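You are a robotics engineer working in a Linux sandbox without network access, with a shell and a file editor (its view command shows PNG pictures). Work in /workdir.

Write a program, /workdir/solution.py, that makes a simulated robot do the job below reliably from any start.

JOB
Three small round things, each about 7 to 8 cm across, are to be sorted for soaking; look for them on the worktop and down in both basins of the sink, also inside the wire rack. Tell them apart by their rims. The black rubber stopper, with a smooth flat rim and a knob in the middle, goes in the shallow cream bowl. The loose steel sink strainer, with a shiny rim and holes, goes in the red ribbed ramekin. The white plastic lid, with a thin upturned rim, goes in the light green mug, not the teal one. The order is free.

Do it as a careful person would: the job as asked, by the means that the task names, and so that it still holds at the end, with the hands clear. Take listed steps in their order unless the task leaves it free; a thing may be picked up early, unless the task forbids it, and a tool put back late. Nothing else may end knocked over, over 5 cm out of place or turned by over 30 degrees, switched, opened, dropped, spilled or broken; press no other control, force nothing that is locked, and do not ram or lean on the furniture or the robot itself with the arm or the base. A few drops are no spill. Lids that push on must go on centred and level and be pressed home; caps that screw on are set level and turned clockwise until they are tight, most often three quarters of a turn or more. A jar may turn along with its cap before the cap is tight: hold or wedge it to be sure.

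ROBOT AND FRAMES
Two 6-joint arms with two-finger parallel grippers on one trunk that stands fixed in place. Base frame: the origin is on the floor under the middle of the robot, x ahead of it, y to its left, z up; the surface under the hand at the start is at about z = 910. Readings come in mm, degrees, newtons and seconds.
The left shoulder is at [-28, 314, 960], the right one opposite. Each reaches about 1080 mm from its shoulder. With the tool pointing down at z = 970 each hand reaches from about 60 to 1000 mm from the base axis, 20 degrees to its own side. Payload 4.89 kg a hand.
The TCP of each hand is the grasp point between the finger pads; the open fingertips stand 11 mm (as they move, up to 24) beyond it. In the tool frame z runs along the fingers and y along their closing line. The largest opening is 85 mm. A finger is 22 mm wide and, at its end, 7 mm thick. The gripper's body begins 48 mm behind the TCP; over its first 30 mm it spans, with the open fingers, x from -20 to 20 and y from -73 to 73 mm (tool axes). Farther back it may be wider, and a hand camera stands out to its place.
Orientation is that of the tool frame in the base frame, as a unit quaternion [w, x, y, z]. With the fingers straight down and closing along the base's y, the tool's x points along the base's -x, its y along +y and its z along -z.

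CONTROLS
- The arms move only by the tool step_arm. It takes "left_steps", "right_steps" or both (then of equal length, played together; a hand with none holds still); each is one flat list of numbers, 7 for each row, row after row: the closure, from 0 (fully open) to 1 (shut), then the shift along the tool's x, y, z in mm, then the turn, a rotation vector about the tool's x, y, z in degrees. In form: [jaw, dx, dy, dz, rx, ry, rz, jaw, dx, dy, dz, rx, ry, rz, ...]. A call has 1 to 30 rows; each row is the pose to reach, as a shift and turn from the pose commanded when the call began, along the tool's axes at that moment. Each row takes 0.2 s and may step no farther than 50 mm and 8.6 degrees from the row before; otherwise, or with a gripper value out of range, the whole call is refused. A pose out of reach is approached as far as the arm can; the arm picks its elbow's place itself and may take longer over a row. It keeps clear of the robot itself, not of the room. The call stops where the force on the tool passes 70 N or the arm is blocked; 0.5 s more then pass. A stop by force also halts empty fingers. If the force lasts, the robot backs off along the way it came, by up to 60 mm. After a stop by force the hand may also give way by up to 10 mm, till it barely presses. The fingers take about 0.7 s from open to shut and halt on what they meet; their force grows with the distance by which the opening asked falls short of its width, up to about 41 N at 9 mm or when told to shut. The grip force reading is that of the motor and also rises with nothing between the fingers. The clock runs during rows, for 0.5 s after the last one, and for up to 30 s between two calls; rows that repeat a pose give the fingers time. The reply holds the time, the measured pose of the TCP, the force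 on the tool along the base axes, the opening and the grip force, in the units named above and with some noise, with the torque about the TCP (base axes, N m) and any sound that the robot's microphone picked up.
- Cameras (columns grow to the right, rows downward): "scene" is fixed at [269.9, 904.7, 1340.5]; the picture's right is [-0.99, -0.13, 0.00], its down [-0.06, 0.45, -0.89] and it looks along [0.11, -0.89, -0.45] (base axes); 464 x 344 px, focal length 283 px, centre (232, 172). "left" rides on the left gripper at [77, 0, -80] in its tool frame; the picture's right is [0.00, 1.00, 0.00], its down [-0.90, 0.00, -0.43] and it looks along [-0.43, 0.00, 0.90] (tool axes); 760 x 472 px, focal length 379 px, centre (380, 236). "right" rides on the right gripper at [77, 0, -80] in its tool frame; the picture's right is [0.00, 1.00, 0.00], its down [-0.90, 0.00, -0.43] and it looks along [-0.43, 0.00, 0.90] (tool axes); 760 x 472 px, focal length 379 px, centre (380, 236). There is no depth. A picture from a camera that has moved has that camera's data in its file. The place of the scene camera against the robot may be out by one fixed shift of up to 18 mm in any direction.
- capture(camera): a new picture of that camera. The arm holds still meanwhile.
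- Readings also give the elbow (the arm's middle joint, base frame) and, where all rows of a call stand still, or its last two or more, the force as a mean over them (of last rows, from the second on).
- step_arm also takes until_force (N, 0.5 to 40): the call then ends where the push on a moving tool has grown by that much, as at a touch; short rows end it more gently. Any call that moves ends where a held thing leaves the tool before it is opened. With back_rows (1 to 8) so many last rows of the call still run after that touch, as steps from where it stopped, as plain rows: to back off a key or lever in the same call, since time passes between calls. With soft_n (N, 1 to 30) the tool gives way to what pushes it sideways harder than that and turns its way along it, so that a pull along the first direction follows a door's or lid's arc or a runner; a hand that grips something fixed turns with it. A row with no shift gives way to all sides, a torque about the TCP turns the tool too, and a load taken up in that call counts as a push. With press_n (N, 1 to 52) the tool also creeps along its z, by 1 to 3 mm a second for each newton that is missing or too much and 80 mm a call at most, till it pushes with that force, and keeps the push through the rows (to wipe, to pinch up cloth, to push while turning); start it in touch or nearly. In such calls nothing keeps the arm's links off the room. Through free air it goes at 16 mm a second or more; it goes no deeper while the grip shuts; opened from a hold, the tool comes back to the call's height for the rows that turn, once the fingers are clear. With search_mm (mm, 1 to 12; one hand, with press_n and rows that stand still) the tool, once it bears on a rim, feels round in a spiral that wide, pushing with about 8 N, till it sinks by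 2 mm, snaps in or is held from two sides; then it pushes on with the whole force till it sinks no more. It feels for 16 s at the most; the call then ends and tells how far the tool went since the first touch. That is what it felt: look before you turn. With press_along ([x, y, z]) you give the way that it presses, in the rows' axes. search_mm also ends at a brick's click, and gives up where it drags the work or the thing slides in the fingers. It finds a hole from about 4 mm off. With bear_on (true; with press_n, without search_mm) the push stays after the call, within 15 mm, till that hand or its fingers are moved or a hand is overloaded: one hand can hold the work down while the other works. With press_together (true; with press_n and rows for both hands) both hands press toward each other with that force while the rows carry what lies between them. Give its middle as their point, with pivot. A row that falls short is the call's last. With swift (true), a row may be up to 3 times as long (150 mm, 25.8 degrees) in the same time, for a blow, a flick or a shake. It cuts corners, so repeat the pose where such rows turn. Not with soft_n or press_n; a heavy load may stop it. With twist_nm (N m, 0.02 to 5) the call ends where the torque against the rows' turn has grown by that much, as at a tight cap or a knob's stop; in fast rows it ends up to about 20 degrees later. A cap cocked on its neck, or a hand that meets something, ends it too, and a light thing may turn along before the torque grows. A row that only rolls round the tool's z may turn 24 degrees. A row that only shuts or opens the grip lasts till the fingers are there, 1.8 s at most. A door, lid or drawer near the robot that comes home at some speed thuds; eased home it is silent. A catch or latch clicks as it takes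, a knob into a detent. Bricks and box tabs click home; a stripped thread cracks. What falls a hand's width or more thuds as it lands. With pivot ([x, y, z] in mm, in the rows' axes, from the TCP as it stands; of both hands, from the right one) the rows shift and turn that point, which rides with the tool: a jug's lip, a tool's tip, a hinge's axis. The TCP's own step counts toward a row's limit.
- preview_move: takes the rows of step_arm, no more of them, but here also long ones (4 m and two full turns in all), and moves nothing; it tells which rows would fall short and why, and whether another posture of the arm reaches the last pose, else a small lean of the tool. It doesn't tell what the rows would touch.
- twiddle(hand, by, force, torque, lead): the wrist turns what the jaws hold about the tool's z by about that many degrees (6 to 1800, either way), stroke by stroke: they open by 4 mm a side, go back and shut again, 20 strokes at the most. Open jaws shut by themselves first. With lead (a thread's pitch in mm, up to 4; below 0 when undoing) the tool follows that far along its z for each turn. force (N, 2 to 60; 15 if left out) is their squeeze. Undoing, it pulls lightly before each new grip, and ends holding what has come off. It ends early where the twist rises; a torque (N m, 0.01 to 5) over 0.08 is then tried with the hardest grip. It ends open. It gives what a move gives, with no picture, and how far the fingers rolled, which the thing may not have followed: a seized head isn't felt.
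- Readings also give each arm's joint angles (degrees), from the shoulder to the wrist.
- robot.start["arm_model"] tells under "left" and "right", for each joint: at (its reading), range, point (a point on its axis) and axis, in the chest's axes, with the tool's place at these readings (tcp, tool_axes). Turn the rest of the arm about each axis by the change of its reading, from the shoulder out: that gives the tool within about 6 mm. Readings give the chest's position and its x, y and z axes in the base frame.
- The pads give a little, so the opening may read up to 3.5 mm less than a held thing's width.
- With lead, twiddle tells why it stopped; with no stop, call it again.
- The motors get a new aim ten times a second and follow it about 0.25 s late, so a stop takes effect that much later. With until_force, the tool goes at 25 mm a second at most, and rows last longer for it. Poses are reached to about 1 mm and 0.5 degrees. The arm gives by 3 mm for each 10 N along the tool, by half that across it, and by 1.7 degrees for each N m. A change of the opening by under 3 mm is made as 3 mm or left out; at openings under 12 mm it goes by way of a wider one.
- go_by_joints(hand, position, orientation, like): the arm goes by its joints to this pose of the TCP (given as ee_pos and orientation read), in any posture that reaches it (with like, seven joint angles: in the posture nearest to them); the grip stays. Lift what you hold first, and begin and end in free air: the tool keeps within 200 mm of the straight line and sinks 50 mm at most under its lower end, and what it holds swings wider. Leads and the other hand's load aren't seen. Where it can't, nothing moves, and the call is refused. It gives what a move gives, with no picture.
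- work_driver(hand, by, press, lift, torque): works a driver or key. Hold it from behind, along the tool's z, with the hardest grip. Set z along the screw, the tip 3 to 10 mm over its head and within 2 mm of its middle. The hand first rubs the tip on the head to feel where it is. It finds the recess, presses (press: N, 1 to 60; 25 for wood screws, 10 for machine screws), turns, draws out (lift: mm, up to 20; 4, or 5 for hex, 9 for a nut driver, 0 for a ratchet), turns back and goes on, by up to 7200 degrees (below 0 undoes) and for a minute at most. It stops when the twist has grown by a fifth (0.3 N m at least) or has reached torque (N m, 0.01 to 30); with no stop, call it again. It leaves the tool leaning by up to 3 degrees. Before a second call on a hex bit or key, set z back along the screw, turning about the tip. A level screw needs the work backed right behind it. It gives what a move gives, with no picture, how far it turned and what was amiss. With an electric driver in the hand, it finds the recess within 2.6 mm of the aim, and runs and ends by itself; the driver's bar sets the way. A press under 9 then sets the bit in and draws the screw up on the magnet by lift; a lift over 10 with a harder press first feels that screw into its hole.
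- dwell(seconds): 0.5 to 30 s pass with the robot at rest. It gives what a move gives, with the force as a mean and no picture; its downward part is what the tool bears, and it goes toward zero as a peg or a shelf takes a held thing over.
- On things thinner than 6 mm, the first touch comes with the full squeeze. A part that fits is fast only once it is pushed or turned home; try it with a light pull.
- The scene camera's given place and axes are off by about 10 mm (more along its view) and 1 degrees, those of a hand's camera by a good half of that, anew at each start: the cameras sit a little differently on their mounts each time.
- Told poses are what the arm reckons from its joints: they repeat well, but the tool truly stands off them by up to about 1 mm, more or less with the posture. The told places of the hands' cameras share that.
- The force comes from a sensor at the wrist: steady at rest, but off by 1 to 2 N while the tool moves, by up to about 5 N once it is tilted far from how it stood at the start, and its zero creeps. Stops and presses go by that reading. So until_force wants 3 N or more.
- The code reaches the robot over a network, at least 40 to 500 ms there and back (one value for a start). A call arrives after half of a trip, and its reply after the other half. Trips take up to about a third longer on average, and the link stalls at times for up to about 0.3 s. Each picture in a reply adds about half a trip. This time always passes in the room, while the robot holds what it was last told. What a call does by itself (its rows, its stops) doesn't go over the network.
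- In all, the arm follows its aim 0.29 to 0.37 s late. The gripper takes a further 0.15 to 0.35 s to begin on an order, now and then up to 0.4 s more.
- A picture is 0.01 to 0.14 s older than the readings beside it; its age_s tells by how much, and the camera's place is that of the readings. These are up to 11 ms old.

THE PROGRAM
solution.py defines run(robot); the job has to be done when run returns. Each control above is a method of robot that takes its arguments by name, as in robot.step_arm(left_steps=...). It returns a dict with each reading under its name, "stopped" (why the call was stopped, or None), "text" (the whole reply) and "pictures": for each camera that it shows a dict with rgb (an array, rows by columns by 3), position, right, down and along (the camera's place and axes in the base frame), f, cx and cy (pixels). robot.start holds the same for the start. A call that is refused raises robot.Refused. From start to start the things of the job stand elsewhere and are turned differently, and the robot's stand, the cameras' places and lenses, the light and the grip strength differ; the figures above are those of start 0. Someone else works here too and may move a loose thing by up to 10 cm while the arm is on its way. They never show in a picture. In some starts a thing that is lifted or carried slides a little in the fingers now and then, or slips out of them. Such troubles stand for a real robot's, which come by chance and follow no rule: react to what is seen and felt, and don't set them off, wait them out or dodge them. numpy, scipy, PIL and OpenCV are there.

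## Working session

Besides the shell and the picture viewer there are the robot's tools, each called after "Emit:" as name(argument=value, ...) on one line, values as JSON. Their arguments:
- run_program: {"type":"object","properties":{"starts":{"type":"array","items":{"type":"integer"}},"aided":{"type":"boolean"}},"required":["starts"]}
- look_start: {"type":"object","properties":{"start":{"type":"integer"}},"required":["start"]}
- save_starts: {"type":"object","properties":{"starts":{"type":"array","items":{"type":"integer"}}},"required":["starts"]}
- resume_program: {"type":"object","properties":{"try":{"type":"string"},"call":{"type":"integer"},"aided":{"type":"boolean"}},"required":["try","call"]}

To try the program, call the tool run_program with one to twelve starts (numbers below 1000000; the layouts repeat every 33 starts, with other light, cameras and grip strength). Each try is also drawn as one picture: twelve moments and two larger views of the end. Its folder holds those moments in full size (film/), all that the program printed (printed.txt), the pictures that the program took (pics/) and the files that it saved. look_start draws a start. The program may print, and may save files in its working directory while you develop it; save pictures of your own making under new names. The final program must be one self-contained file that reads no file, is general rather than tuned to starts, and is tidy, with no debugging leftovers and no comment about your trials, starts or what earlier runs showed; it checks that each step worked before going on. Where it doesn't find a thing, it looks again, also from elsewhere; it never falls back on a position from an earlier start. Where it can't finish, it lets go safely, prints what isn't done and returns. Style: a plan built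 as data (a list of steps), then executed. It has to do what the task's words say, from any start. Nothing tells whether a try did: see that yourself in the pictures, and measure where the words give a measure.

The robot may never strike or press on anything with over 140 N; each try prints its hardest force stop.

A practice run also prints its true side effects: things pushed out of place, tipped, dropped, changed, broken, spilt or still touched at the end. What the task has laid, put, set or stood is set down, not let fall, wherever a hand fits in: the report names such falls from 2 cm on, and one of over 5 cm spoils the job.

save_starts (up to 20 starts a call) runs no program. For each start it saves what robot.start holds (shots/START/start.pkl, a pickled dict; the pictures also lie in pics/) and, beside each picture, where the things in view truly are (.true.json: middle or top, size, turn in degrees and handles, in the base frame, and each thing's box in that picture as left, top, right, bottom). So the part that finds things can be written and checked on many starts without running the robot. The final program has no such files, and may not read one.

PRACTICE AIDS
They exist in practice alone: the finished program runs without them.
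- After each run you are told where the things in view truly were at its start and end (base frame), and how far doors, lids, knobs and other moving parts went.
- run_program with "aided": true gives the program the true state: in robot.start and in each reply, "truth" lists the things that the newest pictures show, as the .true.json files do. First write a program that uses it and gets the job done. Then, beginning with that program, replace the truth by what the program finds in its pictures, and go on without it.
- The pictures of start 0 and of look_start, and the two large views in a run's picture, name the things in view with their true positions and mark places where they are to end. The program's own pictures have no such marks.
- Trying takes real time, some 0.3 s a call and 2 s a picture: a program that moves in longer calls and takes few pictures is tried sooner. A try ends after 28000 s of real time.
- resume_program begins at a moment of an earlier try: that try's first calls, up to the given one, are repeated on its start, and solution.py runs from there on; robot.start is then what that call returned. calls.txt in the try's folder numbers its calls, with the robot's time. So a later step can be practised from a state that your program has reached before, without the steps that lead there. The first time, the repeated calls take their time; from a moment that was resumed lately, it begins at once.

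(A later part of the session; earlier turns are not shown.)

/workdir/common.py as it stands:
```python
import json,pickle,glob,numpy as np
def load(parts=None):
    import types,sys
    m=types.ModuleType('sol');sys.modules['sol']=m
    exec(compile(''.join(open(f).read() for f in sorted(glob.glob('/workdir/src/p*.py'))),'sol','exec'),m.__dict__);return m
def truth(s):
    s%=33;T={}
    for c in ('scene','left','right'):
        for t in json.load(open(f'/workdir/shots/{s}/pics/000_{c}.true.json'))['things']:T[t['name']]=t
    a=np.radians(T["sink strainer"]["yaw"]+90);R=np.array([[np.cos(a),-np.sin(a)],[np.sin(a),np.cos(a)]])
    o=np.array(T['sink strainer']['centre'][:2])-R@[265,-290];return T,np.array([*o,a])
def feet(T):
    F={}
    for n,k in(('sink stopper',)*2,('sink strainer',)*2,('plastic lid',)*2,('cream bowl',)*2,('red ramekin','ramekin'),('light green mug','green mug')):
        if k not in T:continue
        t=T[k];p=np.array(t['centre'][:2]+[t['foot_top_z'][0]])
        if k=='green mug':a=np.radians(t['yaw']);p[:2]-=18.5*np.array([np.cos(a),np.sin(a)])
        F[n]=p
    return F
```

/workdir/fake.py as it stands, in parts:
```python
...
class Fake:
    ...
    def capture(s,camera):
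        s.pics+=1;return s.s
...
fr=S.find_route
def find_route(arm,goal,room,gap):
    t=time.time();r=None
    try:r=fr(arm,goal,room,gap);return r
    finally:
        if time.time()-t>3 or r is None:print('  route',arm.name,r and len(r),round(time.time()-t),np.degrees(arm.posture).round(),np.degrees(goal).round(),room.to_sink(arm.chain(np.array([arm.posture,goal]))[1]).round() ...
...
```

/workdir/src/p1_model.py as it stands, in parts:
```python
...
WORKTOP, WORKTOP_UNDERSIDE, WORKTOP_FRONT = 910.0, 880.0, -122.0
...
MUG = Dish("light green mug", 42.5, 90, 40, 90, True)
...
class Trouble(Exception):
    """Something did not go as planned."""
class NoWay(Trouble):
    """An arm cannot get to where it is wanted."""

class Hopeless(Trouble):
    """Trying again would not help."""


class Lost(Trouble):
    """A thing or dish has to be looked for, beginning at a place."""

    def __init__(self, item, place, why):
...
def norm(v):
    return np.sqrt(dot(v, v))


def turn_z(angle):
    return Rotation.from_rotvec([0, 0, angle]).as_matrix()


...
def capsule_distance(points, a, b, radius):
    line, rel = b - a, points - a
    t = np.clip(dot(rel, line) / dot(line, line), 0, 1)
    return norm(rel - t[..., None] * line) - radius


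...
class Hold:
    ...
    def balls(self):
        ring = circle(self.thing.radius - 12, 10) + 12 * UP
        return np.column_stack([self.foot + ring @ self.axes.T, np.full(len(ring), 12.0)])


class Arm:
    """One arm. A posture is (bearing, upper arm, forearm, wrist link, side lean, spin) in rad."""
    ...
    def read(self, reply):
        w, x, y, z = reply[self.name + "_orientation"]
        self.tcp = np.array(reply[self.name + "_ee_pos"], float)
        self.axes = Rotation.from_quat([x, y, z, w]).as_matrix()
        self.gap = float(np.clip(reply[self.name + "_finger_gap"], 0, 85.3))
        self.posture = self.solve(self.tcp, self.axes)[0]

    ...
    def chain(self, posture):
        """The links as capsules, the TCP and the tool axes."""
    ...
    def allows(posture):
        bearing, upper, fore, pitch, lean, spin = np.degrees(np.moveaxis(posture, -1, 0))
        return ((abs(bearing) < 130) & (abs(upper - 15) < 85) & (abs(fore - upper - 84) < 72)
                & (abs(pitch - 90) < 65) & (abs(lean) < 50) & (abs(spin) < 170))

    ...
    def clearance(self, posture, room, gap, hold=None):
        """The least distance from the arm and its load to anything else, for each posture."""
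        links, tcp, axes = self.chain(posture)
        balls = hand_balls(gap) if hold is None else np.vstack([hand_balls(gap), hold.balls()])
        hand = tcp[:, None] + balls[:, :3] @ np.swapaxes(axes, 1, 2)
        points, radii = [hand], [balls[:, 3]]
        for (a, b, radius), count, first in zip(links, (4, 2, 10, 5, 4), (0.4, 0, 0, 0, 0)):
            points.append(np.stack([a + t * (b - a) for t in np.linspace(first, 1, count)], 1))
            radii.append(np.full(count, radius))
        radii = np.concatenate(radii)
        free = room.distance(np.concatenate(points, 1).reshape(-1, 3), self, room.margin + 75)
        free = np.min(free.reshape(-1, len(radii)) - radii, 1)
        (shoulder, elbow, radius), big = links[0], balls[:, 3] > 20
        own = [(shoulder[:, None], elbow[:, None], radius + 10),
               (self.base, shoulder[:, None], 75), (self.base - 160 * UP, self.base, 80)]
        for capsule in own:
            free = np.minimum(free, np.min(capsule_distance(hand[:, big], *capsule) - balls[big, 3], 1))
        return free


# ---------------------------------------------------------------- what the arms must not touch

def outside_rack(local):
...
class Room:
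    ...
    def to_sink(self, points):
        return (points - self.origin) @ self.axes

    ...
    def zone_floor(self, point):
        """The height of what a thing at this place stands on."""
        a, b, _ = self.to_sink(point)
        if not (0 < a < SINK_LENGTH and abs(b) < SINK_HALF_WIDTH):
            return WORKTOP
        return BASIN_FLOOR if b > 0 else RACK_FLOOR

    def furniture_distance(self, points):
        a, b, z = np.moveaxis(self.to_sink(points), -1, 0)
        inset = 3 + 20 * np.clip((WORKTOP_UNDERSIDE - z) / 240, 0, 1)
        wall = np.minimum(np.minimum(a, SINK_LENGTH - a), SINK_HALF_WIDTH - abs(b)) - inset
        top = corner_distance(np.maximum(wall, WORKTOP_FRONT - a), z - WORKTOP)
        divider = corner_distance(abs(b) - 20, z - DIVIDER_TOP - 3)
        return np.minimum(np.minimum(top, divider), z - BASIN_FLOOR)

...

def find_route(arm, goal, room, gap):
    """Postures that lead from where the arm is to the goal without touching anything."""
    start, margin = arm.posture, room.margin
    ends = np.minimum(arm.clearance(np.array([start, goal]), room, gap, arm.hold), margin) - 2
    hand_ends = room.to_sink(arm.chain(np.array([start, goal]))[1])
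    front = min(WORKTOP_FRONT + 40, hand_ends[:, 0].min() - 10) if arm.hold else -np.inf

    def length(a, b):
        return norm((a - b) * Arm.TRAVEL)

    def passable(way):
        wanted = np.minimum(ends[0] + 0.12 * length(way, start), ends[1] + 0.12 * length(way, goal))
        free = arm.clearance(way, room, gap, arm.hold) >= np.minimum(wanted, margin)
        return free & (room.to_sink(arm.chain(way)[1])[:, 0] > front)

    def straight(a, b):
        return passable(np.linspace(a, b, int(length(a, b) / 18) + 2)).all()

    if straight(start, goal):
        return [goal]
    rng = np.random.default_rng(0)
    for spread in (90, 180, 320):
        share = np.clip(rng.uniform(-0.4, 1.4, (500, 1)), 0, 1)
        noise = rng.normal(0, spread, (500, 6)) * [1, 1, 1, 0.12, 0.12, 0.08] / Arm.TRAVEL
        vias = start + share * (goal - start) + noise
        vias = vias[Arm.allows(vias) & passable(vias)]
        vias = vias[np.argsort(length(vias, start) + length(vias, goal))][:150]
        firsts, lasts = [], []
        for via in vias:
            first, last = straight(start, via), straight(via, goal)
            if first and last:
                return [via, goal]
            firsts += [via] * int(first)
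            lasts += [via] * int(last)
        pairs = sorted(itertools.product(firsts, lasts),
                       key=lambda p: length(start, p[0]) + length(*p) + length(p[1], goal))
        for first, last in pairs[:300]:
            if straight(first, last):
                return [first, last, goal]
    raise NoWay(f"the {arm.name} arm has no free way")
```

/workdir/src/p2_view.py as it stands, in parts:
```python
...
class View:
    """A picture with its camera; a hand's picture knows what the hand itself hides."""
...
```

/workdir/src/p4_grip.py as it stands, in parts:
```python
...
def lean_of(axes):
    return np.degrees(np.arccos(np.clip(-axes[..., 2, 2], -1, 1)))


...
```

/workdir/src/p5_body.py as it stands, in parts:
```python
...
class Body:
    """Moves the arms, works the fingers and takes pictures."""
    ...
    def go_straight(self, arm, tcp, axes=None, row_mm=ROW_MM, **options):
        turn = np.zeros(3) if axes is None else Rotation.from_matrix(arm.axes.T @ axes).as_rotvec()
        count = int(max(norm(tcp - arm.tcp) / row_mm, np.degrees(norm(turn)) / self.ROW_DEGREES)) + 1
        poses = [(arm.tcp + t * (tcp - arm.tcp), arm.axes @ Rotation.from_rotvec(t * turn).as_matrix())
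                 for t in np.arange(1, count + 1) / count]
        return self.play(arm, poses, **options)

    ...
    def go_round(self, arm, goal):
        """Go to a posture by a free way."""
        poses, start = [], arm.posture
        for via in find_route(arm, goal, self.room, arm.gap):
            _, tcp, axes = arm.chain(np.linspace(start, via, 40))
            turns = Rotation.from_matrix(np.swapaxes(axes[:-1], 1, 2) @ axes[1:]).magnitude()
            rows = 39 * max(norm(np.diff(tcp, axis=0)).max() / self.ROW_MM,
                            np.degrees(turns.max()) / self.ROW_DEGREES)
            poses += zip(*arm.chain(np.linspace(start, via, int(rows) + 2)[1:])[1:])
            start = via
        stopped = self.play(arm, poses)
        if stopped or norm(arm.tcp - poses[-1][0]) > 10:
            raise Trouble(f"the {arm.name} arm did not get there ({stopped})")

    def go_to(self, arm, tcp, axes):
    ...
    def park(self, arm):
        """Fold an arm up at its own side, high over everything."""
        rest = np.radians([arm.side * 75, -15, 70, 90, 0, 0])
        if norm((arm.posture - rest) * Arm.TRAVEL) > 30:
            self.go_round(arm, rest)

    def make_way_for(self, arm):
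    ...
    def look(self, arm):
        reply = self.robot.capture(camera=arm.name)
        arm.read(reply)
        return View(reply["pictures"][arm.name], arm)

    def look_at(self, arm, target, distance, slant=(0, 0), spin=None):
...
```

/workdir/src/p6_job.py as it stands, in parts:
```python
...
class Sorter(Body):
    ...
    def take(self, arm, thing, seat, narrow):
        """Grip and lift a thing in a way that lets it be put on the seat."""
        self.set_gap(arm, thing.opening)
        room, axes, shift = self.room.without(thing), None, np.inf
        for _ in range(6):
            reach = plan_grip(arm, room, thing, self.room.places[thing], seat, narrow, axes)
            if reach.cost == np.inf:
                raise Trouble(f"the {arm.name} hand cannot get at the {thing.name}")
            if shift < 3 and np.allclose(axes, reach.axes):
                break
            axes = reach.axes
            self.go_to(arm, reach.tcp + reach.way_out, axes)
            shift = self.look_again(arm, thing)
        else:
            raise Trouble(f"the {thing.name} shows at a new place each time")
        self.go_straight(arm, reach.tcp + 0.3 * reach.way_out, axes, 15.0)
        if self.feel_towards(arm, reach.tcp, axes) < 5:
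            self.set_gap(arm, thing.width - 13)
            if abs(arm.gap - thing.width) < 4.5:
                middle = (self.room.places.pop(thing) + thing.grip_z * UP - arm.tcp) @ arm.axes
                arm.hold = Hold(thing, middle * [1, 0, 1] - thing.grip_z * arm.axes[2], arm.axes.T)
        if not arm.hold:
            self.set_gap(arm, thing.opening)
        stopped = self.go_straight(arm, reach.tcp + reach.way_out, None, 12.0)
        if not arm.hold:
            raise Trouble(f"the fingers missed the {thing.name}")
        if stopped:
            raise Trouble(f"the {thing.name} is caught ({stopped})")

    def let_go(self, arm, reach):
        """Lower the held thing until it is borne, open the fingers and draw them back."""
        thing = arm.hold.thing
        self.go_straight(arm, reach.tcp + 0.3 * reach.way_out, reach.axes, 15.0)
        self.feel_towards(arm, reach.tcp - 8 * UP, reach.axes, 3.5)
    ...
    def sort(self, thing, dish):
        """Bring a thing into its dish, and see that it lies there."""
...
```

```bash
cd /workdir && python3 - <<'EOF'
p='/workdir/src/p1_model.py';s=open(p).read()
a=s.index("        vias = vias[np.argsort(length(vias, start)");b=s.index("    raise NoWay(f\"the {arm.name} arm has no free way\")")
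s=s[:a]+'''        firsts, lasts = vias[promising(start, vias)], vias[promising(vias, goal)]
        pairs = np.array(list(itertools.product(firsts, lasts))).reshape(-1, 2, 6)
        first, last = pairs[:, 0], pairs[:, 1]
        pairs = pairs[np.argsort(length(start, first) + length(first, last) + length(last, goal))][:600]
        blocked = set()
        for first, last in pairs[promising(pairs[:, 0], pairs[:, 1])]:
            for a, b in ((start, first), (last, goal), (first, last)):
                if (*a, *b) in blocked or not straight(a, b):
                    blocked.add((*a, *b))
                    break
            else:
                return [first, last, goal]
'''+s[b:]
s=s.replace('''    if straight(start, goal):
''','''    def promising(a, b):
        """A quick test of many straight ways at a few points each."""
        a, b = np.broadcast_arrays(a, b)
        good = np.ones(len(a), bool)
        for t in (0.5, 0.2, 0.8, 0.06, 0.94, 0.35, 0.65, 0.12, 0.88):
            good[good] = passable((a + t * (b - a))[good])
        return good

    if straight(start, goal):
''')
s=s.replace("(500, 1)","(800, 1)").replace("(500, 6)","(800, 6)")
open(p,'w').write(s)
p='/workdir/src/p5_body.py';s=open(p).read()
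s=s.replace("            poses += zip(*arm.chain(np.linspace(start, via, int(rows) + 2)[1:])[1:])","            poses += zip(*arm.chain(np.linspace(start, via, int(np.ceil(rows)) + 1)[1:])[1:])")
s=s.replace("        poses, start = [], arm.posture\n","        start = arm.posture\n        poses = [arm.chain(start)[1:]]\n")
open(p,'w').write(s)
EOF
export OMP_NUM_THREADS=1 OPENBLAS_NUM_THREADS=1; (timeout 570 python3 fake.py $(seq 0 2 32) > f1.txt 2>&1 &  timeout 570 python3 fake.py $(seq 1 2 32) > f2.txt 2>&1; wait); cut -c1-260 f1.txt f2.txt
```

```text
0 cpu 33 sim 261 calls 81 pics 30 | lid r lean 0 put[1 lean 0] | stopper r lean 0 put[1 lean 0] | strainer l lean 5 put[11 lean 5] | strainer r lean 0 put[0 lean 0]
2 cpu 38 sim 270 calls 81 pics 30 | lid r lean 0 put[0 lean 0] | stopper r lean 20 put[25 lean 20] | strainer l lean 5 put[14 lean 5] | strainer r lean 0 put[0 lean 0]
4 cpu 35 sim 319 calls 97 pics 31 | lid r lean 0 put[0 lean 0] | stopper l lean 15 put[19 lean 15] | stopper r lean 0 put[0 lean 0] | strainer l lean 21 put[28 lean 21] | strainer r lean 0 put[0 lean 0]
6 cpu 28 sim 328 calls 98 pics 31 | lid r lean 0 put[13 lean 5] | stopper l lean 15 put[18 lean 15] | stopper r lean 0 put[0 lean 0] | strainer l lean 14 put[32 lean 18] | strainer r lean 0 put[0 lean 0]
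8 cpu 10 sim 309 calls 89 pics 30 | lid r lean 0 put[0 lean 0] | stopper l lean 5 put[7 lean 5] | stopper r lean 0 put[0 lean 0] | strainer l lean 5 put[15 lean 7]
10 cpu 34 sim 296 calls 86 pics 30 | lid r lean 0 put[0 lean 0] | stopper l lean 10 put[23 lean 15] | strainer l lean 0 put[4 lean 0] | strainer r lean 0 put[0 lean 0]
12 cpu 45 sim 280 calls 85 pics 30 | lid r lean 0 put[0 lean 0] | stopper l lean 15 put[20 lean 15] | strainer l lean 0 put[4 lean 0] | strainer r lean 0 put[0 lean 0]
14 cpu 22 sim 319 calls 92 pics 30 | lid r lean 0 put[50 lean 20] | stopper l lean 25 put[50 lean 35] | strainer l lean 21 put[28 lean 21] | strainer r lean 0 put[0 lean 0]
16 cpu 13 sim 225 calls 67 pics 29 | lid l lean 0 put[50 lean 20] | stopper l lean 0 put[0 lean 0] | strainer l lean 0 put[4 lean 0]
18 cpu 11 sim 259 calls 75 pics 29 | lid r lean 0 put[0 lean 0] | stopper l lean 5 put[7 lean 5] | strainer l lean 5 put[5 lean 5]
20 cpu 13 sim 277 calls 76 pics 29 | lid r lean 0 put[0 lean 0] | stopper l lean 10 put[24 lean 15] | strainer l lean 0 put[5 lean 0]
22 cpu 33 sim 325 calls 98 pics 31 | lid r lean 0 put[0 lean 0] | stopper l lean 0 put[26 lean 10] | stopper r lean 0 put[0 lean 0] | strainer l lean 5 put[25 lean 7] | strainer r lean 0 put[0 lean 0]
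24 cpu 21 sim 286 calls 84 pics 30 | lid r lean 0 put[0 lean 0] | stopper l lean 5 put[18 lean 10] | strainer l lean 0 put[5 lean 0] | strainer r lean 0 put[0 lean 0]
26 cpu 29 sim 282 calls 85 pics 30 | lid r lean 0 put[0 lean 0] | stopper l lean 15 put[17 lean 15] | strainer l lean 0 put[4 lean 0] | strainer r lean 0 put[8 lean 0]
28 cpu 9 sim 305 calls 89 pics 30 | lid r lean 0 put[2 lean 0] | stopper l lean 10 put[36 lean 20] | stopper r lean 0 put[0 lean 0] | strainer l lean 5 put[5 lean 5]
30 cpu 30 sim 279 calls 83 pics 30 | lid r lean 0 put[0 lean 0] | stopper l lean 5 put[8 lean 5] | strainer l lean 0 put[5 lean 0] | strainer r lean 0 put[0 lean 0]
32 cpu 24 sim 287 calls 86 pics 30 | lid r lean 0 put[0 lean 0] | stopper l lean 20 put[45 lean 30] | strainer l lean 0 put[4 lean 0] | strainer r lean 0 put[0 lean 0]
1 cpu 14 sim 267 calls 75 pics 29 | lid r lean 0 put[2 lean 0] | stopper l lean 0 put[1 lean 0] | strainer l lean 0 put[4 lean 0]
3 cpu 39 sim 224 calls 66 pics 29 | lid r lean 0 put[0 lean 0] | stopper r lean 0 put[0 lean 0] | strainer r lean 29 put[34 lean 22]
5 cpu 41 sim 318 calls 96 pics 31 | lid r lean 0 put[0 lean 0] | stopper l lean 0 put[0 lean 0] | stopper r lean 0 put[0 lean 0] | strainer l lean 0 put[4 lean 0] | strainer r lean 0 put[0 lean 0]
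7 cpu 35 sim 299 calls 87 pics 30 | lid r lean 0 put[1 lean 0] | stopper l lean 20 put[45 lean 30] | strainer l lean 0 put[4 lean 0] | strainer r lean 0 put[0 lean 0]
9 cpu 11 sim 277 calls 76 pics 29 | lid l lean 0 put[0 lean 0] | stopper l lean 5 put[18 lean 10] | strainer l lean 0 put[5 lean 0]
11 cpu 26 sim 326 calls 100 pics 31 | lid r lean 0 put[0 lean 0] | stopper l lean 0 put[13 lean 5] | stopper r lean 0 put[0 lean 0] | strainer l lean 0 put[17 lean 5] | strainer r lean 0 put[0 lean 0]
  route left None 1 [ 78.  28. 136.  90.   0.  -3.] [-11.  41.  90.  90.   0.  -4.] [[272.0, 189.0, 809.0], [43.0, -722.0, 1039.0]] [93. 53.]
   !the left arm has no free way
13 cpu 38 sim 332 calls 99 pics 31 | lid l lean 5 put[80 lean 35] | stopper l lean 0 put[1 lean 0] | stopper l lean 0 put[0 lean 0] | strainer l lean 0 put[5 lean 0] | strainer r lean 35 put[49 lean 40]
15 cpu 27 sim 327 calls 97 pics 31 | lid r lean 0 put[13 lean 5] | stopper l lean 5 put[11 lean 5] | stopper r lean 0 put[0 lean 0] | strainer l lean 0 put[17 lean 5] | strainer r lean 0 put[0 lean 0]
17 cpu 11 sim 288 calls 80 pics 29 | lid r lean 0 put[38 lean 15] | stopper l lean 15 put[17 lean 15] | strainer l lean 0 put[5 lean 0]
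19 cpu 50 sim 330 calls 99 pics 31 | lid r lean 0 put[13 lean 5] | stopper l lean 15 put[41 lean 25] | stopper r lean 0 put[0 lean 0] | strainer l lean 11 put[14 lean 11] | strainer r lean 0 put[0 lean 0]
21 cpu 23 sim 294 calls 87 pics 30 | lid r lean 0 put[0 lean 0] | stopper l lean 10 put[23 lean 15] | strainer l lean 5 put[29 lean 11] | strainer r lean 0 put[0 lean 0]
23 cpu 28 sim 217 calls 68 pics 29 | lid r lean 0 put[0 lean 0] | stopper r lean 5 put[9 lean 5] | strainer r lean 29 put[34 lean 22]
25 cpu 27 sim 259 calls 80 pics 30 | lid r lean 0 put[0 lean 0] | stopper r lean 0 put[4 lean 0] | strainer l lean 0 put[4 lean 0] | strainer r lean 0 put[13 lean 5]
27 cpu 40 sim 265 calls 81 pics 30 | lid r lean 0 put[0 lean 0] | stopper r lean 0 put[0 lean 0] | strainer l lean 11 put[29 lean 16] | strainer r lean 0 put[0 lean 0]
29 cpu 25 sim 278 calls 84 pics 30 | lid r lean 0 put[0 lean 0] | stopper l lean 15 put[17 lean 15] | strainer l lean 0 put[4 lean 0] | strainer r lean 0 put[19 lean 5]
31 cpu 17 sim 326 calls 98 pics 31 | lid r lean 0 put[0 lean 0] | stopper l lean 5 put[24 lean 10] | stopper r lean 0 put[0 lean 0] | strainer l lean 11 put[13 lean 11] | strainer r lean 0 put[0 lean 0]
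```

```bash
cd /workdir && python3 - <<'EOF'
p='/workdir/src/p1_model.py';s=open(p).read()
a=s.index("def find_route")
s=s[:a]+'''def find_route(arm, goal, room):
    """Postures that lead from where the arm is to the goal without touching anything."""
    start, rng = arm.posture, np.random.default_rng(0)
    ends = np.minimum(arm.clearance(np.array([start, goal]), room, arm.gap, arm.hold), room.margin) - 2
    hand_ends = room.to_sink(arm.chain(np.array([start, goal]))[1])
    front = min(WORKTOP_FRONT + 80, hand_ends[:, 0].min() - 10) if arm.hold else -np.inf

    def length(a, b):
        return norm((a - b) * Arm.TRAVEL)

    def passable(way):
        wanted = np.minimum(ends[0] + 0.12 * length(way, start), ends[1] + 0.12 * length(way, goal))
        free = arm.clearance(way, room, arm.gap, arm.hold) >= np.minimum(wanted, room.margin)
        return free & (room.to_sink(arm.chain(way)[1])[:, 0] > front)

    def straight(a, b):
        return passable(np.linspace(a, b, int(length(a, b) / 18) + 2)).all()

    def shortened(way):
        for _ in range(70):
            if len(way) < 3:
                break
            i, j = np.sort(rng.choice(len(way) - 1, 2, replace=False))
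            a, b = (way[k] + rng.random() * (way[k + 1] - way[k]) for k in (i, j))
            if straight(a, b):
                way = way[:i + 1] + [a, b] + way[j + 1:]
        kept = [way[0]]
        for via, following in zip(way[1:], way[2:]):
            if not straight(kept[-1], following):
                kept.append(via)
        return kept[1:] + way[-1:]

    if straight(start, goal):
        return [goal]
    share = np.clip(rng.uniform(-0.3, 1.3, (2500, 1)), 0, 1)
    spread = np.linspace(100, 400, 2500)[:, None] * [1, 1, 1, 0.12, 0.12, 0.08] / Arm.TRAVEL
    aims = start + share * (goal - start) + rng.normal(0, spread)
    trees = [[[start]], [[goal]]]    # ways that grow from either end until two of them meet
    for turn, aim in enumerate(aims[Arm.allows(aims)]):
        own, other = trees[turn % 2], trees[1 - turn % 2]
        way = own[np.argmin(length(np.array([way[-1] for way in own]), aim))]
        new = way[-1] + (aim - way[-1]) * min(1, rng.uniform(60, 260) / length(aim, way[-1]))
        if straight(way[-1], new):
            own.append(way + [new])
            mate = other[np.argmin(length(np.array([way[-1] for way in other]), new))]
            if straight(new, mate[-1]):
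                whole = own[-1] + mate[::-1]
                return shortened(whole[::-1] if turn % 2 else whole)
    raise NoWay(f"the {arm.name} arm has no free way")


'''
open(p,'w').write(s)
p='/workdir/src/p5_body.py';s=open(p).read()
s=s.replace("find_route(arm, goal, self.room, arm.gap)","find_route(arm, goal, self.room)")
open(p,'w').write(s)
p='fake.py';s=open(p).read()
s=s.replace("def find_route(arm,goal,room,gap):","def find_route(arm,goal,room):\n    gap=arm.gap").replace("fr(arm,goal,room,gap)","fr(arm,goal,room)")
open(p,'w').write(s)
EOF
cat > dev/wrap.py <<'EOF'


# ================================================================ practice wrapper
import pickle as _pickle, time as _time
_run = run
_NAMES = {"sink stopper": "sink stopper", "sink strainer": "sink strainer", "plastic lid": "plastic lid", "cream bowl": "cream bowl", "red ramekin": "ramekin", "light green mug": "green mug"}
_T, _LOG, _S = {}, [], {}


def _foot(item):
    t = _T.get(_NAMES[item.name])
    if t is None:
        return None
    p = np.array(list(t["centre"][:2]) + [t["foot_top_z"][0]], float)
    if item is MUG:
        a = np.radians(t["yaw"]); p[:2] -= 18.5 * np.array([np.cos(a), np.sin(a)])
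    return p


class _Robot:
    def __init__(s, r):
        s.r, s.start, s.Refused, s.n = r, r.start, r.Refused, 0
        for t in r.start.get("truth") or []:
            _T[t["name"]] = t

    def __getattr__(s, name):
        def call(**k):
            r = getattr(s.r, name)(**k); s.n += 1; s.last = r
            for t in r.get("truth") or []:
                _T[t["name"]] = t
            if r.get("stopped") and "as much as was asked" not in r["stopped"]:
                print("   call", s.n, "STOPPED", r["stopped"], r["left_finger_gap"], r["right_finger_gap"])
            return r
        return call


def run(robot):
    global detect, shows_inside
    np.set_printoptions(precision=1, suppress=True, linewidth=200)
    rb = _Robot(robot)
    look = Body.look

    def logged(self, arm):
        import inspect
        v = look(self, arm); _S["b"] = self
        st = [f for f in inspect.stack(0)[1:7]]
        _LOG.append(dict(pic=rb.last["pictures"][arm.name], hand=arm.name, tcp=arm.tcp, axes=arm.axes, gap=arm.gap, call=rb.n,
                         hold=arm.hold and (arm.hold.thing.name, arm.hold.foot, arm.hold.axes), truth=rb.last.get("truth"),
                         stack=[f.function for f in st], places={i.name: p for i, p in self.room.places.items()}))
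        v.index = len(_LOG) - 1
        if arm.hold and rb.last.get("truth"):
            t = _T[_NAMES[arm.hold.thing.name]]; h = arm.hold
            mid = arm.tcp + arm.axes @ (h.foot + h.axes[:, 2] * h.thing.height / 2)
            print("      in hand off", (np.array(t["centre"]) - mid) @ arm.axes, "tilt", t.get("tilt"), "model", round(float(np.degrees(np.arccos(min(1, arm.axes[2] @ h.axes[:, 2])))), 1))
        return v
    Body.look = logged
    real = detect

    def det(item, view, room, near=None, within=0):
        if USE_TRUTH:
            p = _foot(item)
            if p is None:
                return 0, None
            p[2] = room.zone_floor(p)
            return 1, p
        sc, p = real(item, view, room, near, within)
        if near is not None or sc >= SIGNS[item].least:
            t = _foot(item)
            print(f"      pic {view.index} {item.name} {sc:.2f}", p, "" if t is None or p is None else f"err {p - t}")
        return sc, p
    detect = det
    for name in ("calibrate", "place_sink", "survey", "map_room", "search", "choose_leg", "take", "let_go", "put_in", "put_down", "lies_in", "feel_towards", "set_gap", "clear_hands"):
        def wrap(name=name, f=getattr(Sorter, name)):
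            def g(self, *a, **k):
                t, r = _time.process_time(), "raised"
                try:
                    r = f(self, *a, **k)
                    return r
                finally:
                    arm = a[0] if a and isinstance(a[0], Arm) else None
                    x = ""
                    if arm: x = f"{arm.name} tcp {arm.tcp} lean {lean_of(arm.axes):.0f} gap {arm.gap} F {rb.last[arm.name + '_wrist_force']}"
                    if name == "feel_towards": x += f" aim {a[1]}"
                    if name == "calibrate": x = self.arms[k["hand"]].mount
                    if name == "place_sink": x = self.room.sink * [1, 1, 57.3]
                    if name == "choose_leg" and r != "raised": r = (r[0].name, r[1])
                    print(f"[{rb.n} t{rb.last['time']:.0f} cpu{_time.process_time() - t:.0f}] {name}", [i.name for i in a if isinstance(i, (Thing, Dish))], x, "" if r is None else f"-> {r}")
            return g
        setattr(Sorter, name, wrap())
    try:
        _run(rb)
    finally:
        b = _S.get("b")
        for e in _LOG:
            e["pic"] = dict(e["pic"], rgb=cv2.imencode(".png", e["pic"]["rgb"])[1])
        _pickle.dump(dict(log=_LOG, mount={h: a.mount for h, a in b.arms.items()}, sink=b.room.sink, rack=None if b.room.rack_load is None else b.room.rack_load.astype(np.float16),
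                          start={k: v for k, v in robot.start.items() if k != "pictures"}), open("log.pkl", "wb"))
EOF
cat > build.sh <<'EOF'
#!/bin/bash
cd /workdir; cat src/p*.py > solution.py
case $1 in truth) cat dev/wrap.py >> solution.py; echo "USE_TRUTH = True" >> solution.py;; dev) cat dev/wrap.py >> solution.py; echo "USE_TRUTH = False" >> solution.py;; esac
python3 -m py_compile solution.py
EOF
chmod +x build.sh; ./build.sh truth; export OMP_NUM_THREADS=1 OPENBLAS_NUM_THREADS=1; (timeout 570 python3 fake.py 0 13 > f1.txt 2>&1 &  timeout 570 python3 fake.py 29 14 16 > f2.txt 2>&1; wait); cut -c1-260 f1.txt f2.txt
```

```text
0 cpu 28 sim 261 calls 81 pics 30 | lid r lean 0 put[1 lean 0] | stopper r lean 0 put[1 lean 0] | strainer l lean 5 put[11 lean 5] | strainer r lean 0 put[0 lean 0]
13 cpu 32 sim 307 calls 87 pics 30 | lid l lean 5 put[80 lean 35] | stopper l lean 0 put[0 lean 0] | strainer l lean 0 put[5 lean 0] | strainer r lean 35 put[49 lean 40]
29 cpu 29 sim 278 calls 84 pics 30 | lid r lean 0 put[0 lean 0] | stopper l lean 15 put[17 lean 15] | strainer l lean 0 put[4 lean 0] | strainer r lean 0 put[19 lean 5]
14 cpu 18 sim 318 calls 92 pics 30 | lid r lean 0 put[50 lean 20] | stopper l lean 25 put[50 lean 35] | strainer l lean 21 put[28 lean 21] | strainer r lean 0 put[0 lean 0]
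16 cpu 12 sim 223 calls 66 pics 29 | lid l lean 0 put[50 lean 20] | stopper l lean 0 put[0 lean 0] | strainer l lean 0 put[4 lean 0]
```

Emit:
run_program(starts=[0], aided=true)

```text
start 0: the program crashed; ended at 118 s after 35 calls; force stops 0; side effects: pressed on worktop with the arm or base; picture: runs/006_start0/film.png
truly, at the start (base frame, mm): sink stopper middle [512.0, 368.0, 650.0], turned -121.0 degrees; cream bowl middle [662.0, -295.0, 932.0], turned -148.0 degrees; sink strainer middle [637.0, -27.0, 671.0], turned -90.0 degrees; ramekin middle [352.0, -557.0, 933.0], turned -38.0 degrees; plastic lid middle [383.0, -438.0, 915.0], turned -111.0 degrees; green mug middle [623.0, -609.0, 955.0], turned 180.0 degrees
truly, at the end (base frame, mm): sink stopper middle [512.0, 368.0, 650.0], turned -121.0 degrees; cream bowl middle [662.0, -295.0, 932.0], turned -148.0 degrees; sink strainer middle [637.0, -27.0, 671.0], turned -90.0 degrees; ramekin middle [352.0, -557.0, 933.0], turned -38.0 degrees; plastic lid middle [383.0, -438.0, 915.0], turned -111.0 degrees; green mug middle [623.0, -609.0, 955.0], turned 180.0 degrees
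; the commanded pose is now the measured one 85.3 85.3
[31 t111 cpu0] search ['red ramekin']  -> raised
the left arm did not get there (stopped in row 3 (left hand): the arm was blocked (upper arm on something outside); the commanded pose is now the measured one)
   call 32 STOPPED stopped in row 3 (left hand): the arm was blocked (upper arm on something outside); the commanded pose is now the measured one 85.3 85.3
[32 t112 cpu0] search ['red ramekin']  -> raised
the left arm did not get there (stopped in row 3 (left hand): the arm was blocked (upper arm on something outside); the commanded pose is now the measured one)
   call 33 STOPPED stopped in row 3 (left hand): the arm was blocked (upper arm on something outside); the commanded pose is now the measured one 85.3 85.3
[33 t114 cpu0] search ['red ramekin']  -> raised
the left arm did not get there (stopped in row 3 (left hand): the arm was blocked (upper arm on something outside); the commanded pose is now the measured one)
   call 34 STOPPED stopped in row 3 (left hand): the arm was blocked (upper arm on something outside); the commanded pose is now the measured one 85.3 85.3
[34 t116 cpu0] search ['red ramekin']  -> raised
the left arm did not get there (stopped in row 3 (left hand): the arm was blocked (upper arm on something outside); the commanded pose is now the measured one)
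sort: the sink strainer would not go in
   call 35 STOPPED stopped in row 4 (right hand): the arm was blocked (upper arm on something outside); the commanded pose is now the measured one 85.3 85.3
[35 t118 cpu0] clear_hands []  -> raised
clear_hands: the right arm did not get there (stopped in row 4 (right hand): the arm was blocked (upper arm on something outside); the commanded pose is now the measured one)
the plastic lid is NOT in the light green mug
the sink stopper is NOT in the cream bowl
the sink strainer is NOT in the red ramekin
Traceback (most recent call last):
  File "solution.py", line 1434, in run
    _pickle.dump(dict(log=_LOG, mount={h: a.mount for h, a in b.arms.items()}, sink=b.room.sink, rack=None if b.room.rack_load is None else b.room.rack_load.astype(np.float16),
                                                              ^^^^^^
AttributeError: 'NoneType' object has no attribute 'arms'
```

```bash
cd /workdir && head -12 runs/006_start0/printed.txt | cut -c1-250; python3 -c "
import pickle,pprint
d=pickle.load(open('shots/0/start.pkl','rb'));pprint.pprint(d['arm_model'],width=200)"
```

```text
   call 2 STOPPED stopped in row 7 (left hand): the arm was blocked; the commanded pose is now the measured one 85.3 85.3
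[2 t10 cpu0] calibrate [] [0. 0. 0. 0. 0. 0.] -> raised
calibrate: the left arm did not get there (stopped in row 7 (left hand): the arm was blocked; the commanded pose is now the measured one)
[2 t10 cpu0] place_sink [] [364.2 261.9   2.5] 
   call 3 STOPPED stopped in row 13 (right hand): the arm was blocked; the commanded pose is now the measured one 85.3 85.3
[3 t13 cpu0] calibrate [] [0. 0. 0. 0. 0. 0.] -> raised
calibrate: the right arm did not get there (stopped in row 13 (right hand): the arm was blocked; the commanded pose is now the measured one)
   call 4 STOPPED stopped in row 3 (right hand): the arm was blocked; the commanded pose is now the measured one 85.3 85.3
[4 t15 cpu0] survey []  -> raised
survey: the right arm did not get there (stopped in row 3 (right hand): the arm was blocked; the commanded pose is now the measured one)
[4 t15 cpu0] place_sink [] [364.2 261.9   2.5] 
[4 t15 cpu2] map_room []  
{'left': {'at': [39.87, 9.26, 0.0, 61.4, 70.66, 90.02, 39.89],
          'axis': [[0.0, 0.0, -1.0], [0.641, 0.7676, 0.0], [0.0, 0.0, 0.0], [0.641, 0.7676, 0.0], [-0.641, -0.7676, 0.0], [0.7676, -0.641, 0.0], [-0.0002, -0.0003, 1.0]],
          'point': [[60.0, 420.0, 0.0], [-28.5, 314.1, 0.0], [-28.5, 314.1, 0.0], [108.0, 370.8, 419.5], [391.9, 133.7, 549.3], [310.5, 36.2, 549.3], [387.3, -27.8, 449.3]],
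          'range': [[-170.0, 170.0], [-95.0, 112.0], [0.0, 0.0], [2.0, 164.0], [-66.0, 273.0], [-170.0, 170.0], [-175.0, 175.0]],
          'slides': [False, False, False, False, False, False, False],
          'tcp': [387.3, -27.8, 307.3],
          'tool_axes': [[-1.0, -0.0004, -0.0002], [-0.0004, 1.0, 0.0003], [0.0002, 0.0003, -1.0]]},
 'right': {'at': [-33.14, -9.87, 0.0, 80.63, 70.87, 89.99, -33.16],
           'axis': [[0.0, 0.0, 1.0], [0.5466, 0.8374, 0.0], [0.0, 0.0, 0.0], [0.5466, 0.8374, 0.0], [-0.5466, -0.8374, 0.0], [-0.8374, 0.5466, -0.0018], [0.0017, -0.0008, -1.0]],
           'point': [[60.0, -420.0, 0.0], [135.4, -304.4, 0.0], [135.4, -304.4, 0.0], [2.8, -374.3, 418.7], [312.8, -576.6, 547.9], [382.2, -470.3, 547.9], [466.1, -525.0, 448.0]],
           'range': [[-170.0, 170.0], [-95.0, 112.0], [0.0, 0.0], [2.0, 164.0], [-66.0, 273.0], [-170.0, 170.0], [-175.0, 175.0]],
           'slides': [False, False, False, False, False, False, False],
           'tcp': [466.3, -525.2, 306.0],
           'tool_axes': [[-1.0, -0.0004, -0.0017], [-0.0004, 1.0, -0.0008], [0.0017, -0.0008, -1.0]]}}
```

View /workdir/runs/006_start0/film.png

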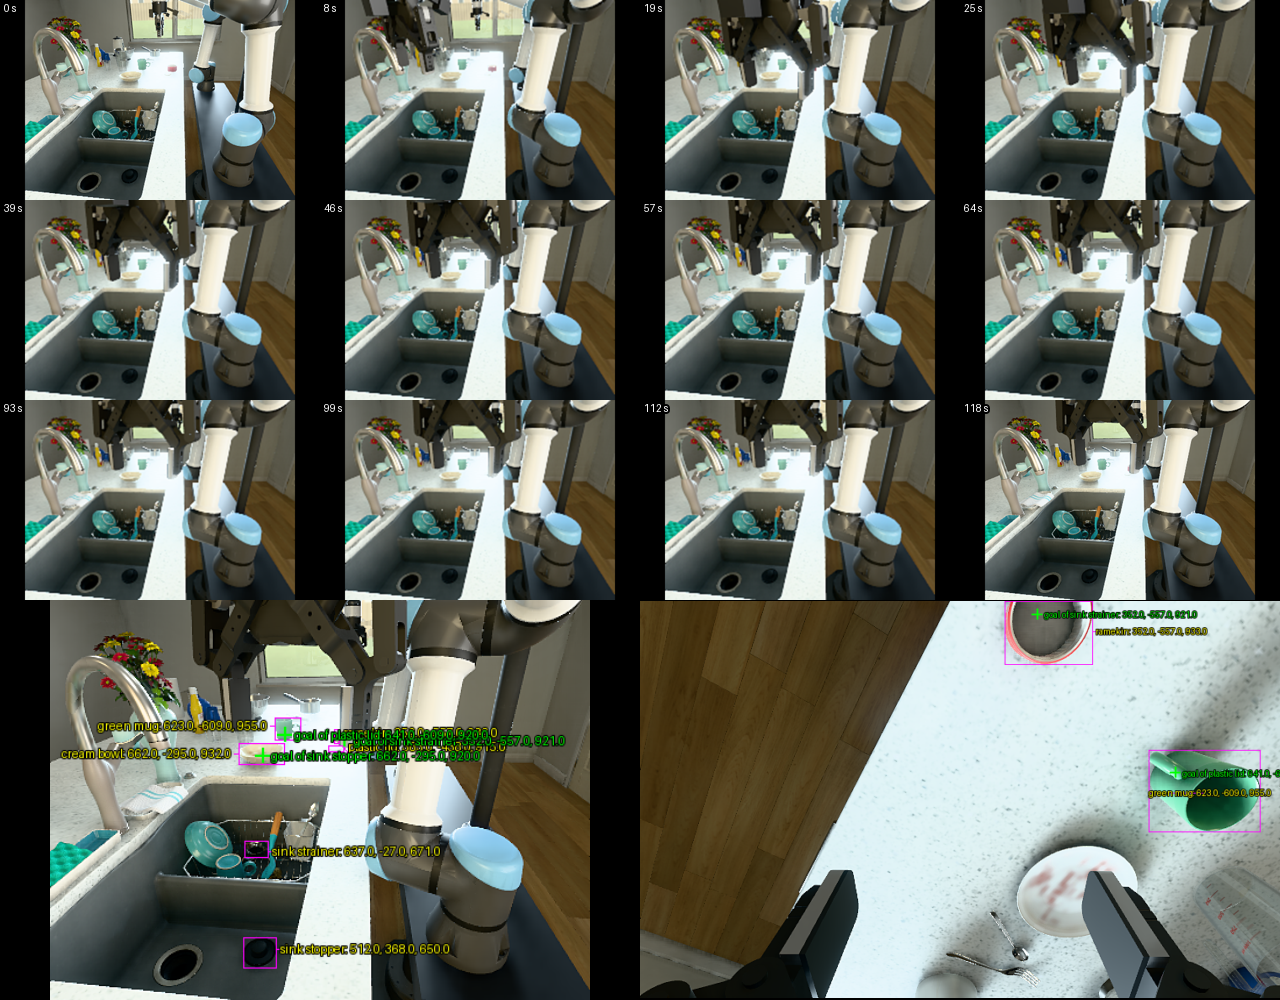

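```bash
cd /workdir && cat > solution.py <<'EOF'
def run(robot):
    print({k:v for k,v in robot.start.items() if 'joint' in k})
EOF
python3 - <<'EOF'
from common import *
S=load()
for st in range(33):
    T,k=truth(st);R=S.turn_z(k[2]);d=pickle.load(open(f'shots/{st}/start.pkl','rb'))
    print(st,[(( np.array([60,y,0])-[*k[:2],0])@R)[:2].round().astype(int).tolist() for y in(420,-420)],d['left_joint angles'][:2],d['right_joint angles'][:2])
EOF
```

```text
0 [[-312, 157], [-312, -683]] [39.9, 9.3] [-33.1, -9.9]
1 [[-463, 107], [-463, -733]] [29.7, -4.0] [-7.3, -22.6]
2 [[-412, 257], [-412, -583]] [35.3, 1.0] [-25.3, -25.3]
3 [[-312, 357], [-312, -483]] [39.4, 6.8] [-41.6, -9.9]
4 [[-512, 207], [-512, -633]] [36.5, 4.0] [-28.2, -24.9]
5 [[-462, 207], [-462, -633]] [39.1, 7.0] [-19.7, -18.8]
6 [[-512, 157], [-512, -683]] [32.4, -1.0] [-16.3, -16.9]
7 [[-463, 107], [-463, -733]] [34.9, 0.4] [-16.8, -10.8]
8 [[-513, 107], [-513, -733]] [27.0, -6.3] [-5.9, -5.9]
9 [[-412, -143], [-412, -983]] [-18.9, -18.3] [33.5, -1.2]
10 [[-462, 157], [-462, -683]] [28.1, -6.0] [0.5, -16.5]
11 [[-512, 157], [-512, -683]] [35.4, 1.9] [-2.2, -9.9]
12 [[-313, 57], [-313, -783]] [32.8, 0.8] [8.4, -11.5]
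13 [[-283, -8], [-877, -602]] [-20.1, -19.2] [36.7, 2.6]
14 [[-562, 207], [-562, -633]] [24.7, 2.7] [-10.1, -15.4]
15 [[-512, 157], [-512, -683]] [30.1, -4.7] [-19.3, -21.3]
16 [[-283, -9], [-877, -603]] [-74.5, -10.0] [38.9, 7.8]
17 [[-463, -93], [-463, -933]] [-9.2, -12.9] [33.9, 0.7]
18 [[-363, 107], [-363, -733]] [30.5, -2.0] [16.6, -15.7]
19 [[-462, 307], [-462, -533]] [43.6, 12.2] [-37.3, -32.1]
20 [[-463, -193], [-463, -1033]] [15.3, -17.6] [35.0, 1.0]
21 [[-462, 157], [-462, -683]] [33.3, 1.3] [-3.4, -19.9]
22 [[-462, 207], [-462, -633]] [34.9, 2.3] [-3.3, -19.6]
23 [[-312, 157], [-312, -683]] [33.1, -0.3] [-15.1, -10.1]
24 [[-412, 57], [-412, -783]] [27.7, -7.2] [-2.6, -9.4]
25 [[-312, 157], [-312, -683]] [34.1, 2.1] [-26.1, -21.3]
26 [[-363, 107], [-363, -733]] [35.4, 1.1] [-10.0, -13.6]
27 [[-362, 307], [-362, -533]] [41.3, 10.9] [-28.9, -28.0]
28 [[-513, 107], [-513, -733]] [33.2, -0.3] [-1.0, -18.6]
29 [[-262, 7], [-262, -833]] [33.7, 1.9] [-2.8, -10.7]
30 [[-363, -93], [-363, -933]] [25.1, -8.0] [9.9, -11.8]
31 [[-512, 207], [-512, -633]] [37.3, 5.3] [-7.7, -22.4]
32 [[-412, 157], [-412, -683]] [36.4, 4.2] [-17.8, -10.9]
```

Emit:
resume_program(try="006_start0", call=3, aided=true)

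```text
start 0: the program ran to its end; ended at 13 s after 0 calls; force stops 0; side effects: none; picture: runs/007_start0/film.png
truly, at the start (base frame, mm): sink stopper middle [512.0, 368.0, 650.0], turned -121.0 degrees; cream bowl middle [662.0, -295.0, 932.0], turned -148.0 degrees; sink strainer middle [637.0, -27.0, 671.0], turned -90.0 degrees; ramekin middle [352.0, -557.0, 933.0], turned -38.0 degrees; plastic lid middle [383.0, -438.0, 915.0], turned -111.0 degrees; green mug middle [623.0, -609.0, 955.0], turned 180.0 degrees
truly, at the end (base frame, mm): sink stopper middle [512.0, 368.0, 650.0], turned -121.0 degrees; cream bowl middle [662.0, -295.0, 932.0], turned -148.0 degrees; sink strainer middle [637.0, -27.0, 671.0], turned -90.0 degrees; ramekin middle [352.0, -557.0, 933.0], turned -38.0 degrees; plastic lid middle [383.0, -438.0, 915.0], turned -111.0 degrees; green mug middle [623.0, -609.0, 955.0], turned 180.0 degrees
{'left_joint angles': [-64.1, -12.7, 0.0, 82.9, 70.2, 89.7, 3.4], 'right_joint angles': [-64.3, -13.9, 0.0, 84.0, 70.3, 89.6, -9.1], "right joints allow a turn about the tool's z of": [180.0, -160.0]}
```

```bash
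cd /workdir && python3 - <<'EOF'
p='/workdir/src/p1_model.py';s=open(p).read()
s=s.replace('''            free = np.minimum(free, np.min(capsule_distance(hand[:, big], *capsule) - balls[big, 3], 1))
        return free
''','''            free = np.minimum(free, np.min(capsule_distance(hand[:, big], *capsule) - balls[big, 3], 1))
        # The shoulder's housing dips below the worktop. It moves little, so it needs less room.
        for point in (self.base + 1.3 * (shoulder - self.base), shoulder + 0.2 * (elbow - shoulder)):
            free = np.minimum(free, 4 * (room.furniture_distance(point) - 62))
        return free
''')
open(p,'w').write(s)
p='/workdir/src/p5_body.py';s=open(p).read()
s=s.replace('''        rest = np.radians([arm.side * 75, -15, 70, 90, 0, 0])
        if norm((arm.posture - rest) * Arm.TRAVEL) > 30:
            self.go_round(arm, rest)
''','''        rests = np.radians([[arm.side * bearing, -28, 55, 90, 0, 0] for bearing in range(50, -21, -10)])
        rest = rests[np.argmax(arm.clearance(rests, self.room, arm.gap) > self.room.margin + 10)]
        if norm((arm.posture - rest) * Arm.TRAVEL) > 30:
            self.go_round(arm, rest)
''')
s=s.replace('''        if stopped or norm(arm.tcp - poses[-1][0]) > 10:
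            raise Trouble(f"the {arm.name} arm did not get there ({stopped})")
''','''        if stopped:
            reached = int(np.argmin([norm(tcp - arm.tcp) for tcp, _ in poses]))
            self.go_straight(arm, *poses[max(reached - 2, 0)])
            raise Blocked(f"the {arm.name} arm met something: {stopped}")
        if norm(arm.tcp - poses[-1][0]) > 10:
            raise NoWay(f"the {arm.name} arm fell short")
''')
open(p,'w').write(s)
p='/workdir/src/p1_model.py';s=open(p).read()
s=s.replace('''class Hopeless(Trouble):
    """Trying again would not help."""
''','''class Hopeless(Trouble):
    """Trying again would not help."""


class Blocked(Hopeless):
    """An arm has met something on a way that seemed free."""
''')
open(p,'w').write(s)
EOF
sed -i 's/        b = _S.get("b")/        b = _S.get("b") or Body(robot)/' dev/wrap.py
./build.sh truth;export OMP_NUM_THREADS=1 OPENBLAS_NUM_THREADS=1; (timeout 570 python3 fake.py 0 13 3 23 12 > f1.txt 2>&1 &  timeout 570 python3 fake.py 29 16 25 30 > f2.txt 2>&1; wait); cut -c1-260 f1.txt f2.txt
```

```text
0 cpu 26 sim 249 calls 79 pics 30 | lid r lean 0 put[1 lean 0] | stopper r lean 0 put[1 lean 0] | strainer l lean 5 put[11 lean 5] | strainer r lean 0 put[0 lean 0]
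13 cpu 32 sim 294 calls 86 pics 30 | lid l lean 5 put[80 lean 35] | stopper l lean 0 put[0 lean 0] | strainer l lean 0 put[5 lean 0] | strainer r lean 35 put[49 lean 40]
  route right 5 3 [-27.  47.  67.  89. -16. -94.] [ 49.  62. 106.  90.  -0.  -4.] [[472.0, -650.0, 1172.0], [145.0, 249.0, 809.0]] [72. 56.]
3 cpu 29 sim 213 calls 65 pics 29 | lid r lean 0 put[0 lean 0] | stopper r lean 0 put[0 lean 0] | strainer r lean 29 put[34 lean 22]
23 cpu 29 sim 207 calls 66 pics 29 | lid r lean 0 put[0 lean 0] | stopper r lean 5 put[9 lean 5] | strainer r lean 29 put[34 lean 22]
12 cpu 31 sim 260 calls 81 pics 30 | lid r lean 0 put[0 lean 0] | stopper l lean 15 put[20 lean 15] | strainer l lean 0 put[4 lean 0] | strainer r lean 0 put[0 lean 0]
29 cpu 25 sim 256 calls 81 pics 30 | lid r lean 0 put[0 lean 0] | stopper l lean 15 put[17 lean 15] | strainer l lean 0 put[4 lean 0] | strainer r lean 5 put[18 lean 10]
16 cpu 16 sim 223 calls 67 pics 29 | lid l lean 0 put[50 lean 20] | stopper l lean 0 put[0 lean 0] | strainer l lean 0 put[4 lean 0]
25 cpu 24 sim 249 calls 79 pics 30 | lid r lean 0 put[0 lean 0] | stopper r lean 0 put[4 lean 0] | strainer l lean 0 put[4 lean 0] | strainer r lean 0 put[13 lean 5]
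30 cpu 27 sim 263 calls 81 pics 30 | lid r lean 0 put[0 lean 0] | stopper l lean 5 put[8 lean 5] | strainer l lean 0 put[5 lean 0] | strainer r lean 0 put[0 lean 0]
```

Emit:
run_program(starts=[0], aided=true)

```text
start 0: the program crashed; ended at 10 s after 3 calls; force stops 0; side effects: none; picture: runs/008_start0/film.png
truly, at the start (base frame, mm): sink stopper middle [512.0, 368.0, 650.0], turned -121.0 degrees; cream bowl middle [662.0, -295.0, 932.0], turned -148.0 degrees; sink strainer middle [637.0, -27.0, 671.0], turned -90.0 degrees; ramekin middle [352.0, -557.0, 933.0], turned -38.0 degrees; plastic lid middle [383.0, -438.0, 915.0], turned -111.0 degrees; green mug middle [623.0, -609.0, 955.0], turned 180.0 degrees
truly, at the end (base frame, mm): sink stopper middle [512.0, 368.0, 650.0], turned -121.0 degrees; cream bowl middle [662.0, -295.0, 932.0], turned -148.0 degrees; sink strainer middle [637.0, -27.0, 671.0], turned -90.0 degrees; ramekin middle [352.0, -557.0, 933.0], turned -38.0 degrees; plastic lid middle [383.0, -438.0, 915.0], turned -111.0 degrees; green mug middle [623.0, -609.0, 955.0], turned 180.0 degrees; juice glass middle [800.0, -510.0, 956.0], turned -90.0 degrees
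Traceback (most recent call last):
  File "solution.py", line 1427, in g
    r = f(self, *a, **k)
  File "solution.py", line 1100, in calibrate
    for view in self.take_views(arm, sights):
                ~~~~~~~~~~~~~~~^^^^^^^^^^^^^
  File "solution.py", line 1092, in take_views
    yield self.look_at(arm, self.room.to_base(target), distance, slant, spin)
          ~~~~~~~~~~~~^^^^^^^^^^^^^^^^^^^^^^^^^^^^^^^^^^^^^^^^^^^^^^^^^^^^^^^
  File "solution.py", line 1067, in look_at
    return self.look(arm)
           ~~~~~~~~~^^^^^
  File "solution.py", line 1395, in logged
    v = look(self, arm); _S["b"] = self
  File "solution.py", line 1056, in look
    arm.read(reply)
    ~~~~~~~~^^^^^^^
  File "solution.py", line 238, in read
    w, x, y, z = reply[self.name + "_orientation"]
                 ~~~~~^^^^^^^^^^^^^^^^^^^^^^^^^^^^
KeyError: 'right_orientation'

During handling of the above exception, another exception occurred:

Traceback (most recent call last):
  File "solution.py", line 1441, in run
    _run(rb)
    ~~~~^^^^
  File "solution.py", line 1344, in run
    getattr(sorter, step)(**arguments)
    ~~~~~~~~~~~~~~~~~~~~~^^^^^^^^^^^^^
  File "solution.py", line 1437, in g
    print(f"[{rb.n} t{rb.last['time']:.0f} cpu{_time.process_time() - t:.0f}] {name}", [i.name for i in a if isinstance(i, (Thing, Dish))], x, "" if r is None else f"-> {r}")
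                      ~~~~~~~^^^^^^^^
KeyError: 'time'
```

```bash
cd /workdir && python3 - <<'EOF'
p='/workdir/src/p5_body.py';s=open(p).read()
s=s.replace('''        reply = self.robot.capture(camera=arm.name)
        arm.read(reply)
        return View(reply["pictures"][arm.name], arm)
''','''        return View(self.robot.capture(camera=arm.name)["pictures"][arm.name], arm)
''')
open(p,'w').write(s)
EOF
sed -i 's/s.n += 1; s.last = r/s.n += 1; s.last = {**s.last, **r}/; s/        s.r, s.start, s.Refused, s.n = r, r.start, r.Refused, 0/        s.r, s.start, s.Refused, s.n, s.last = r, r.start, r.Refused, 0, r.start/' dev/wrap.py; ./build.sh truth
```

```text
(no output)
```

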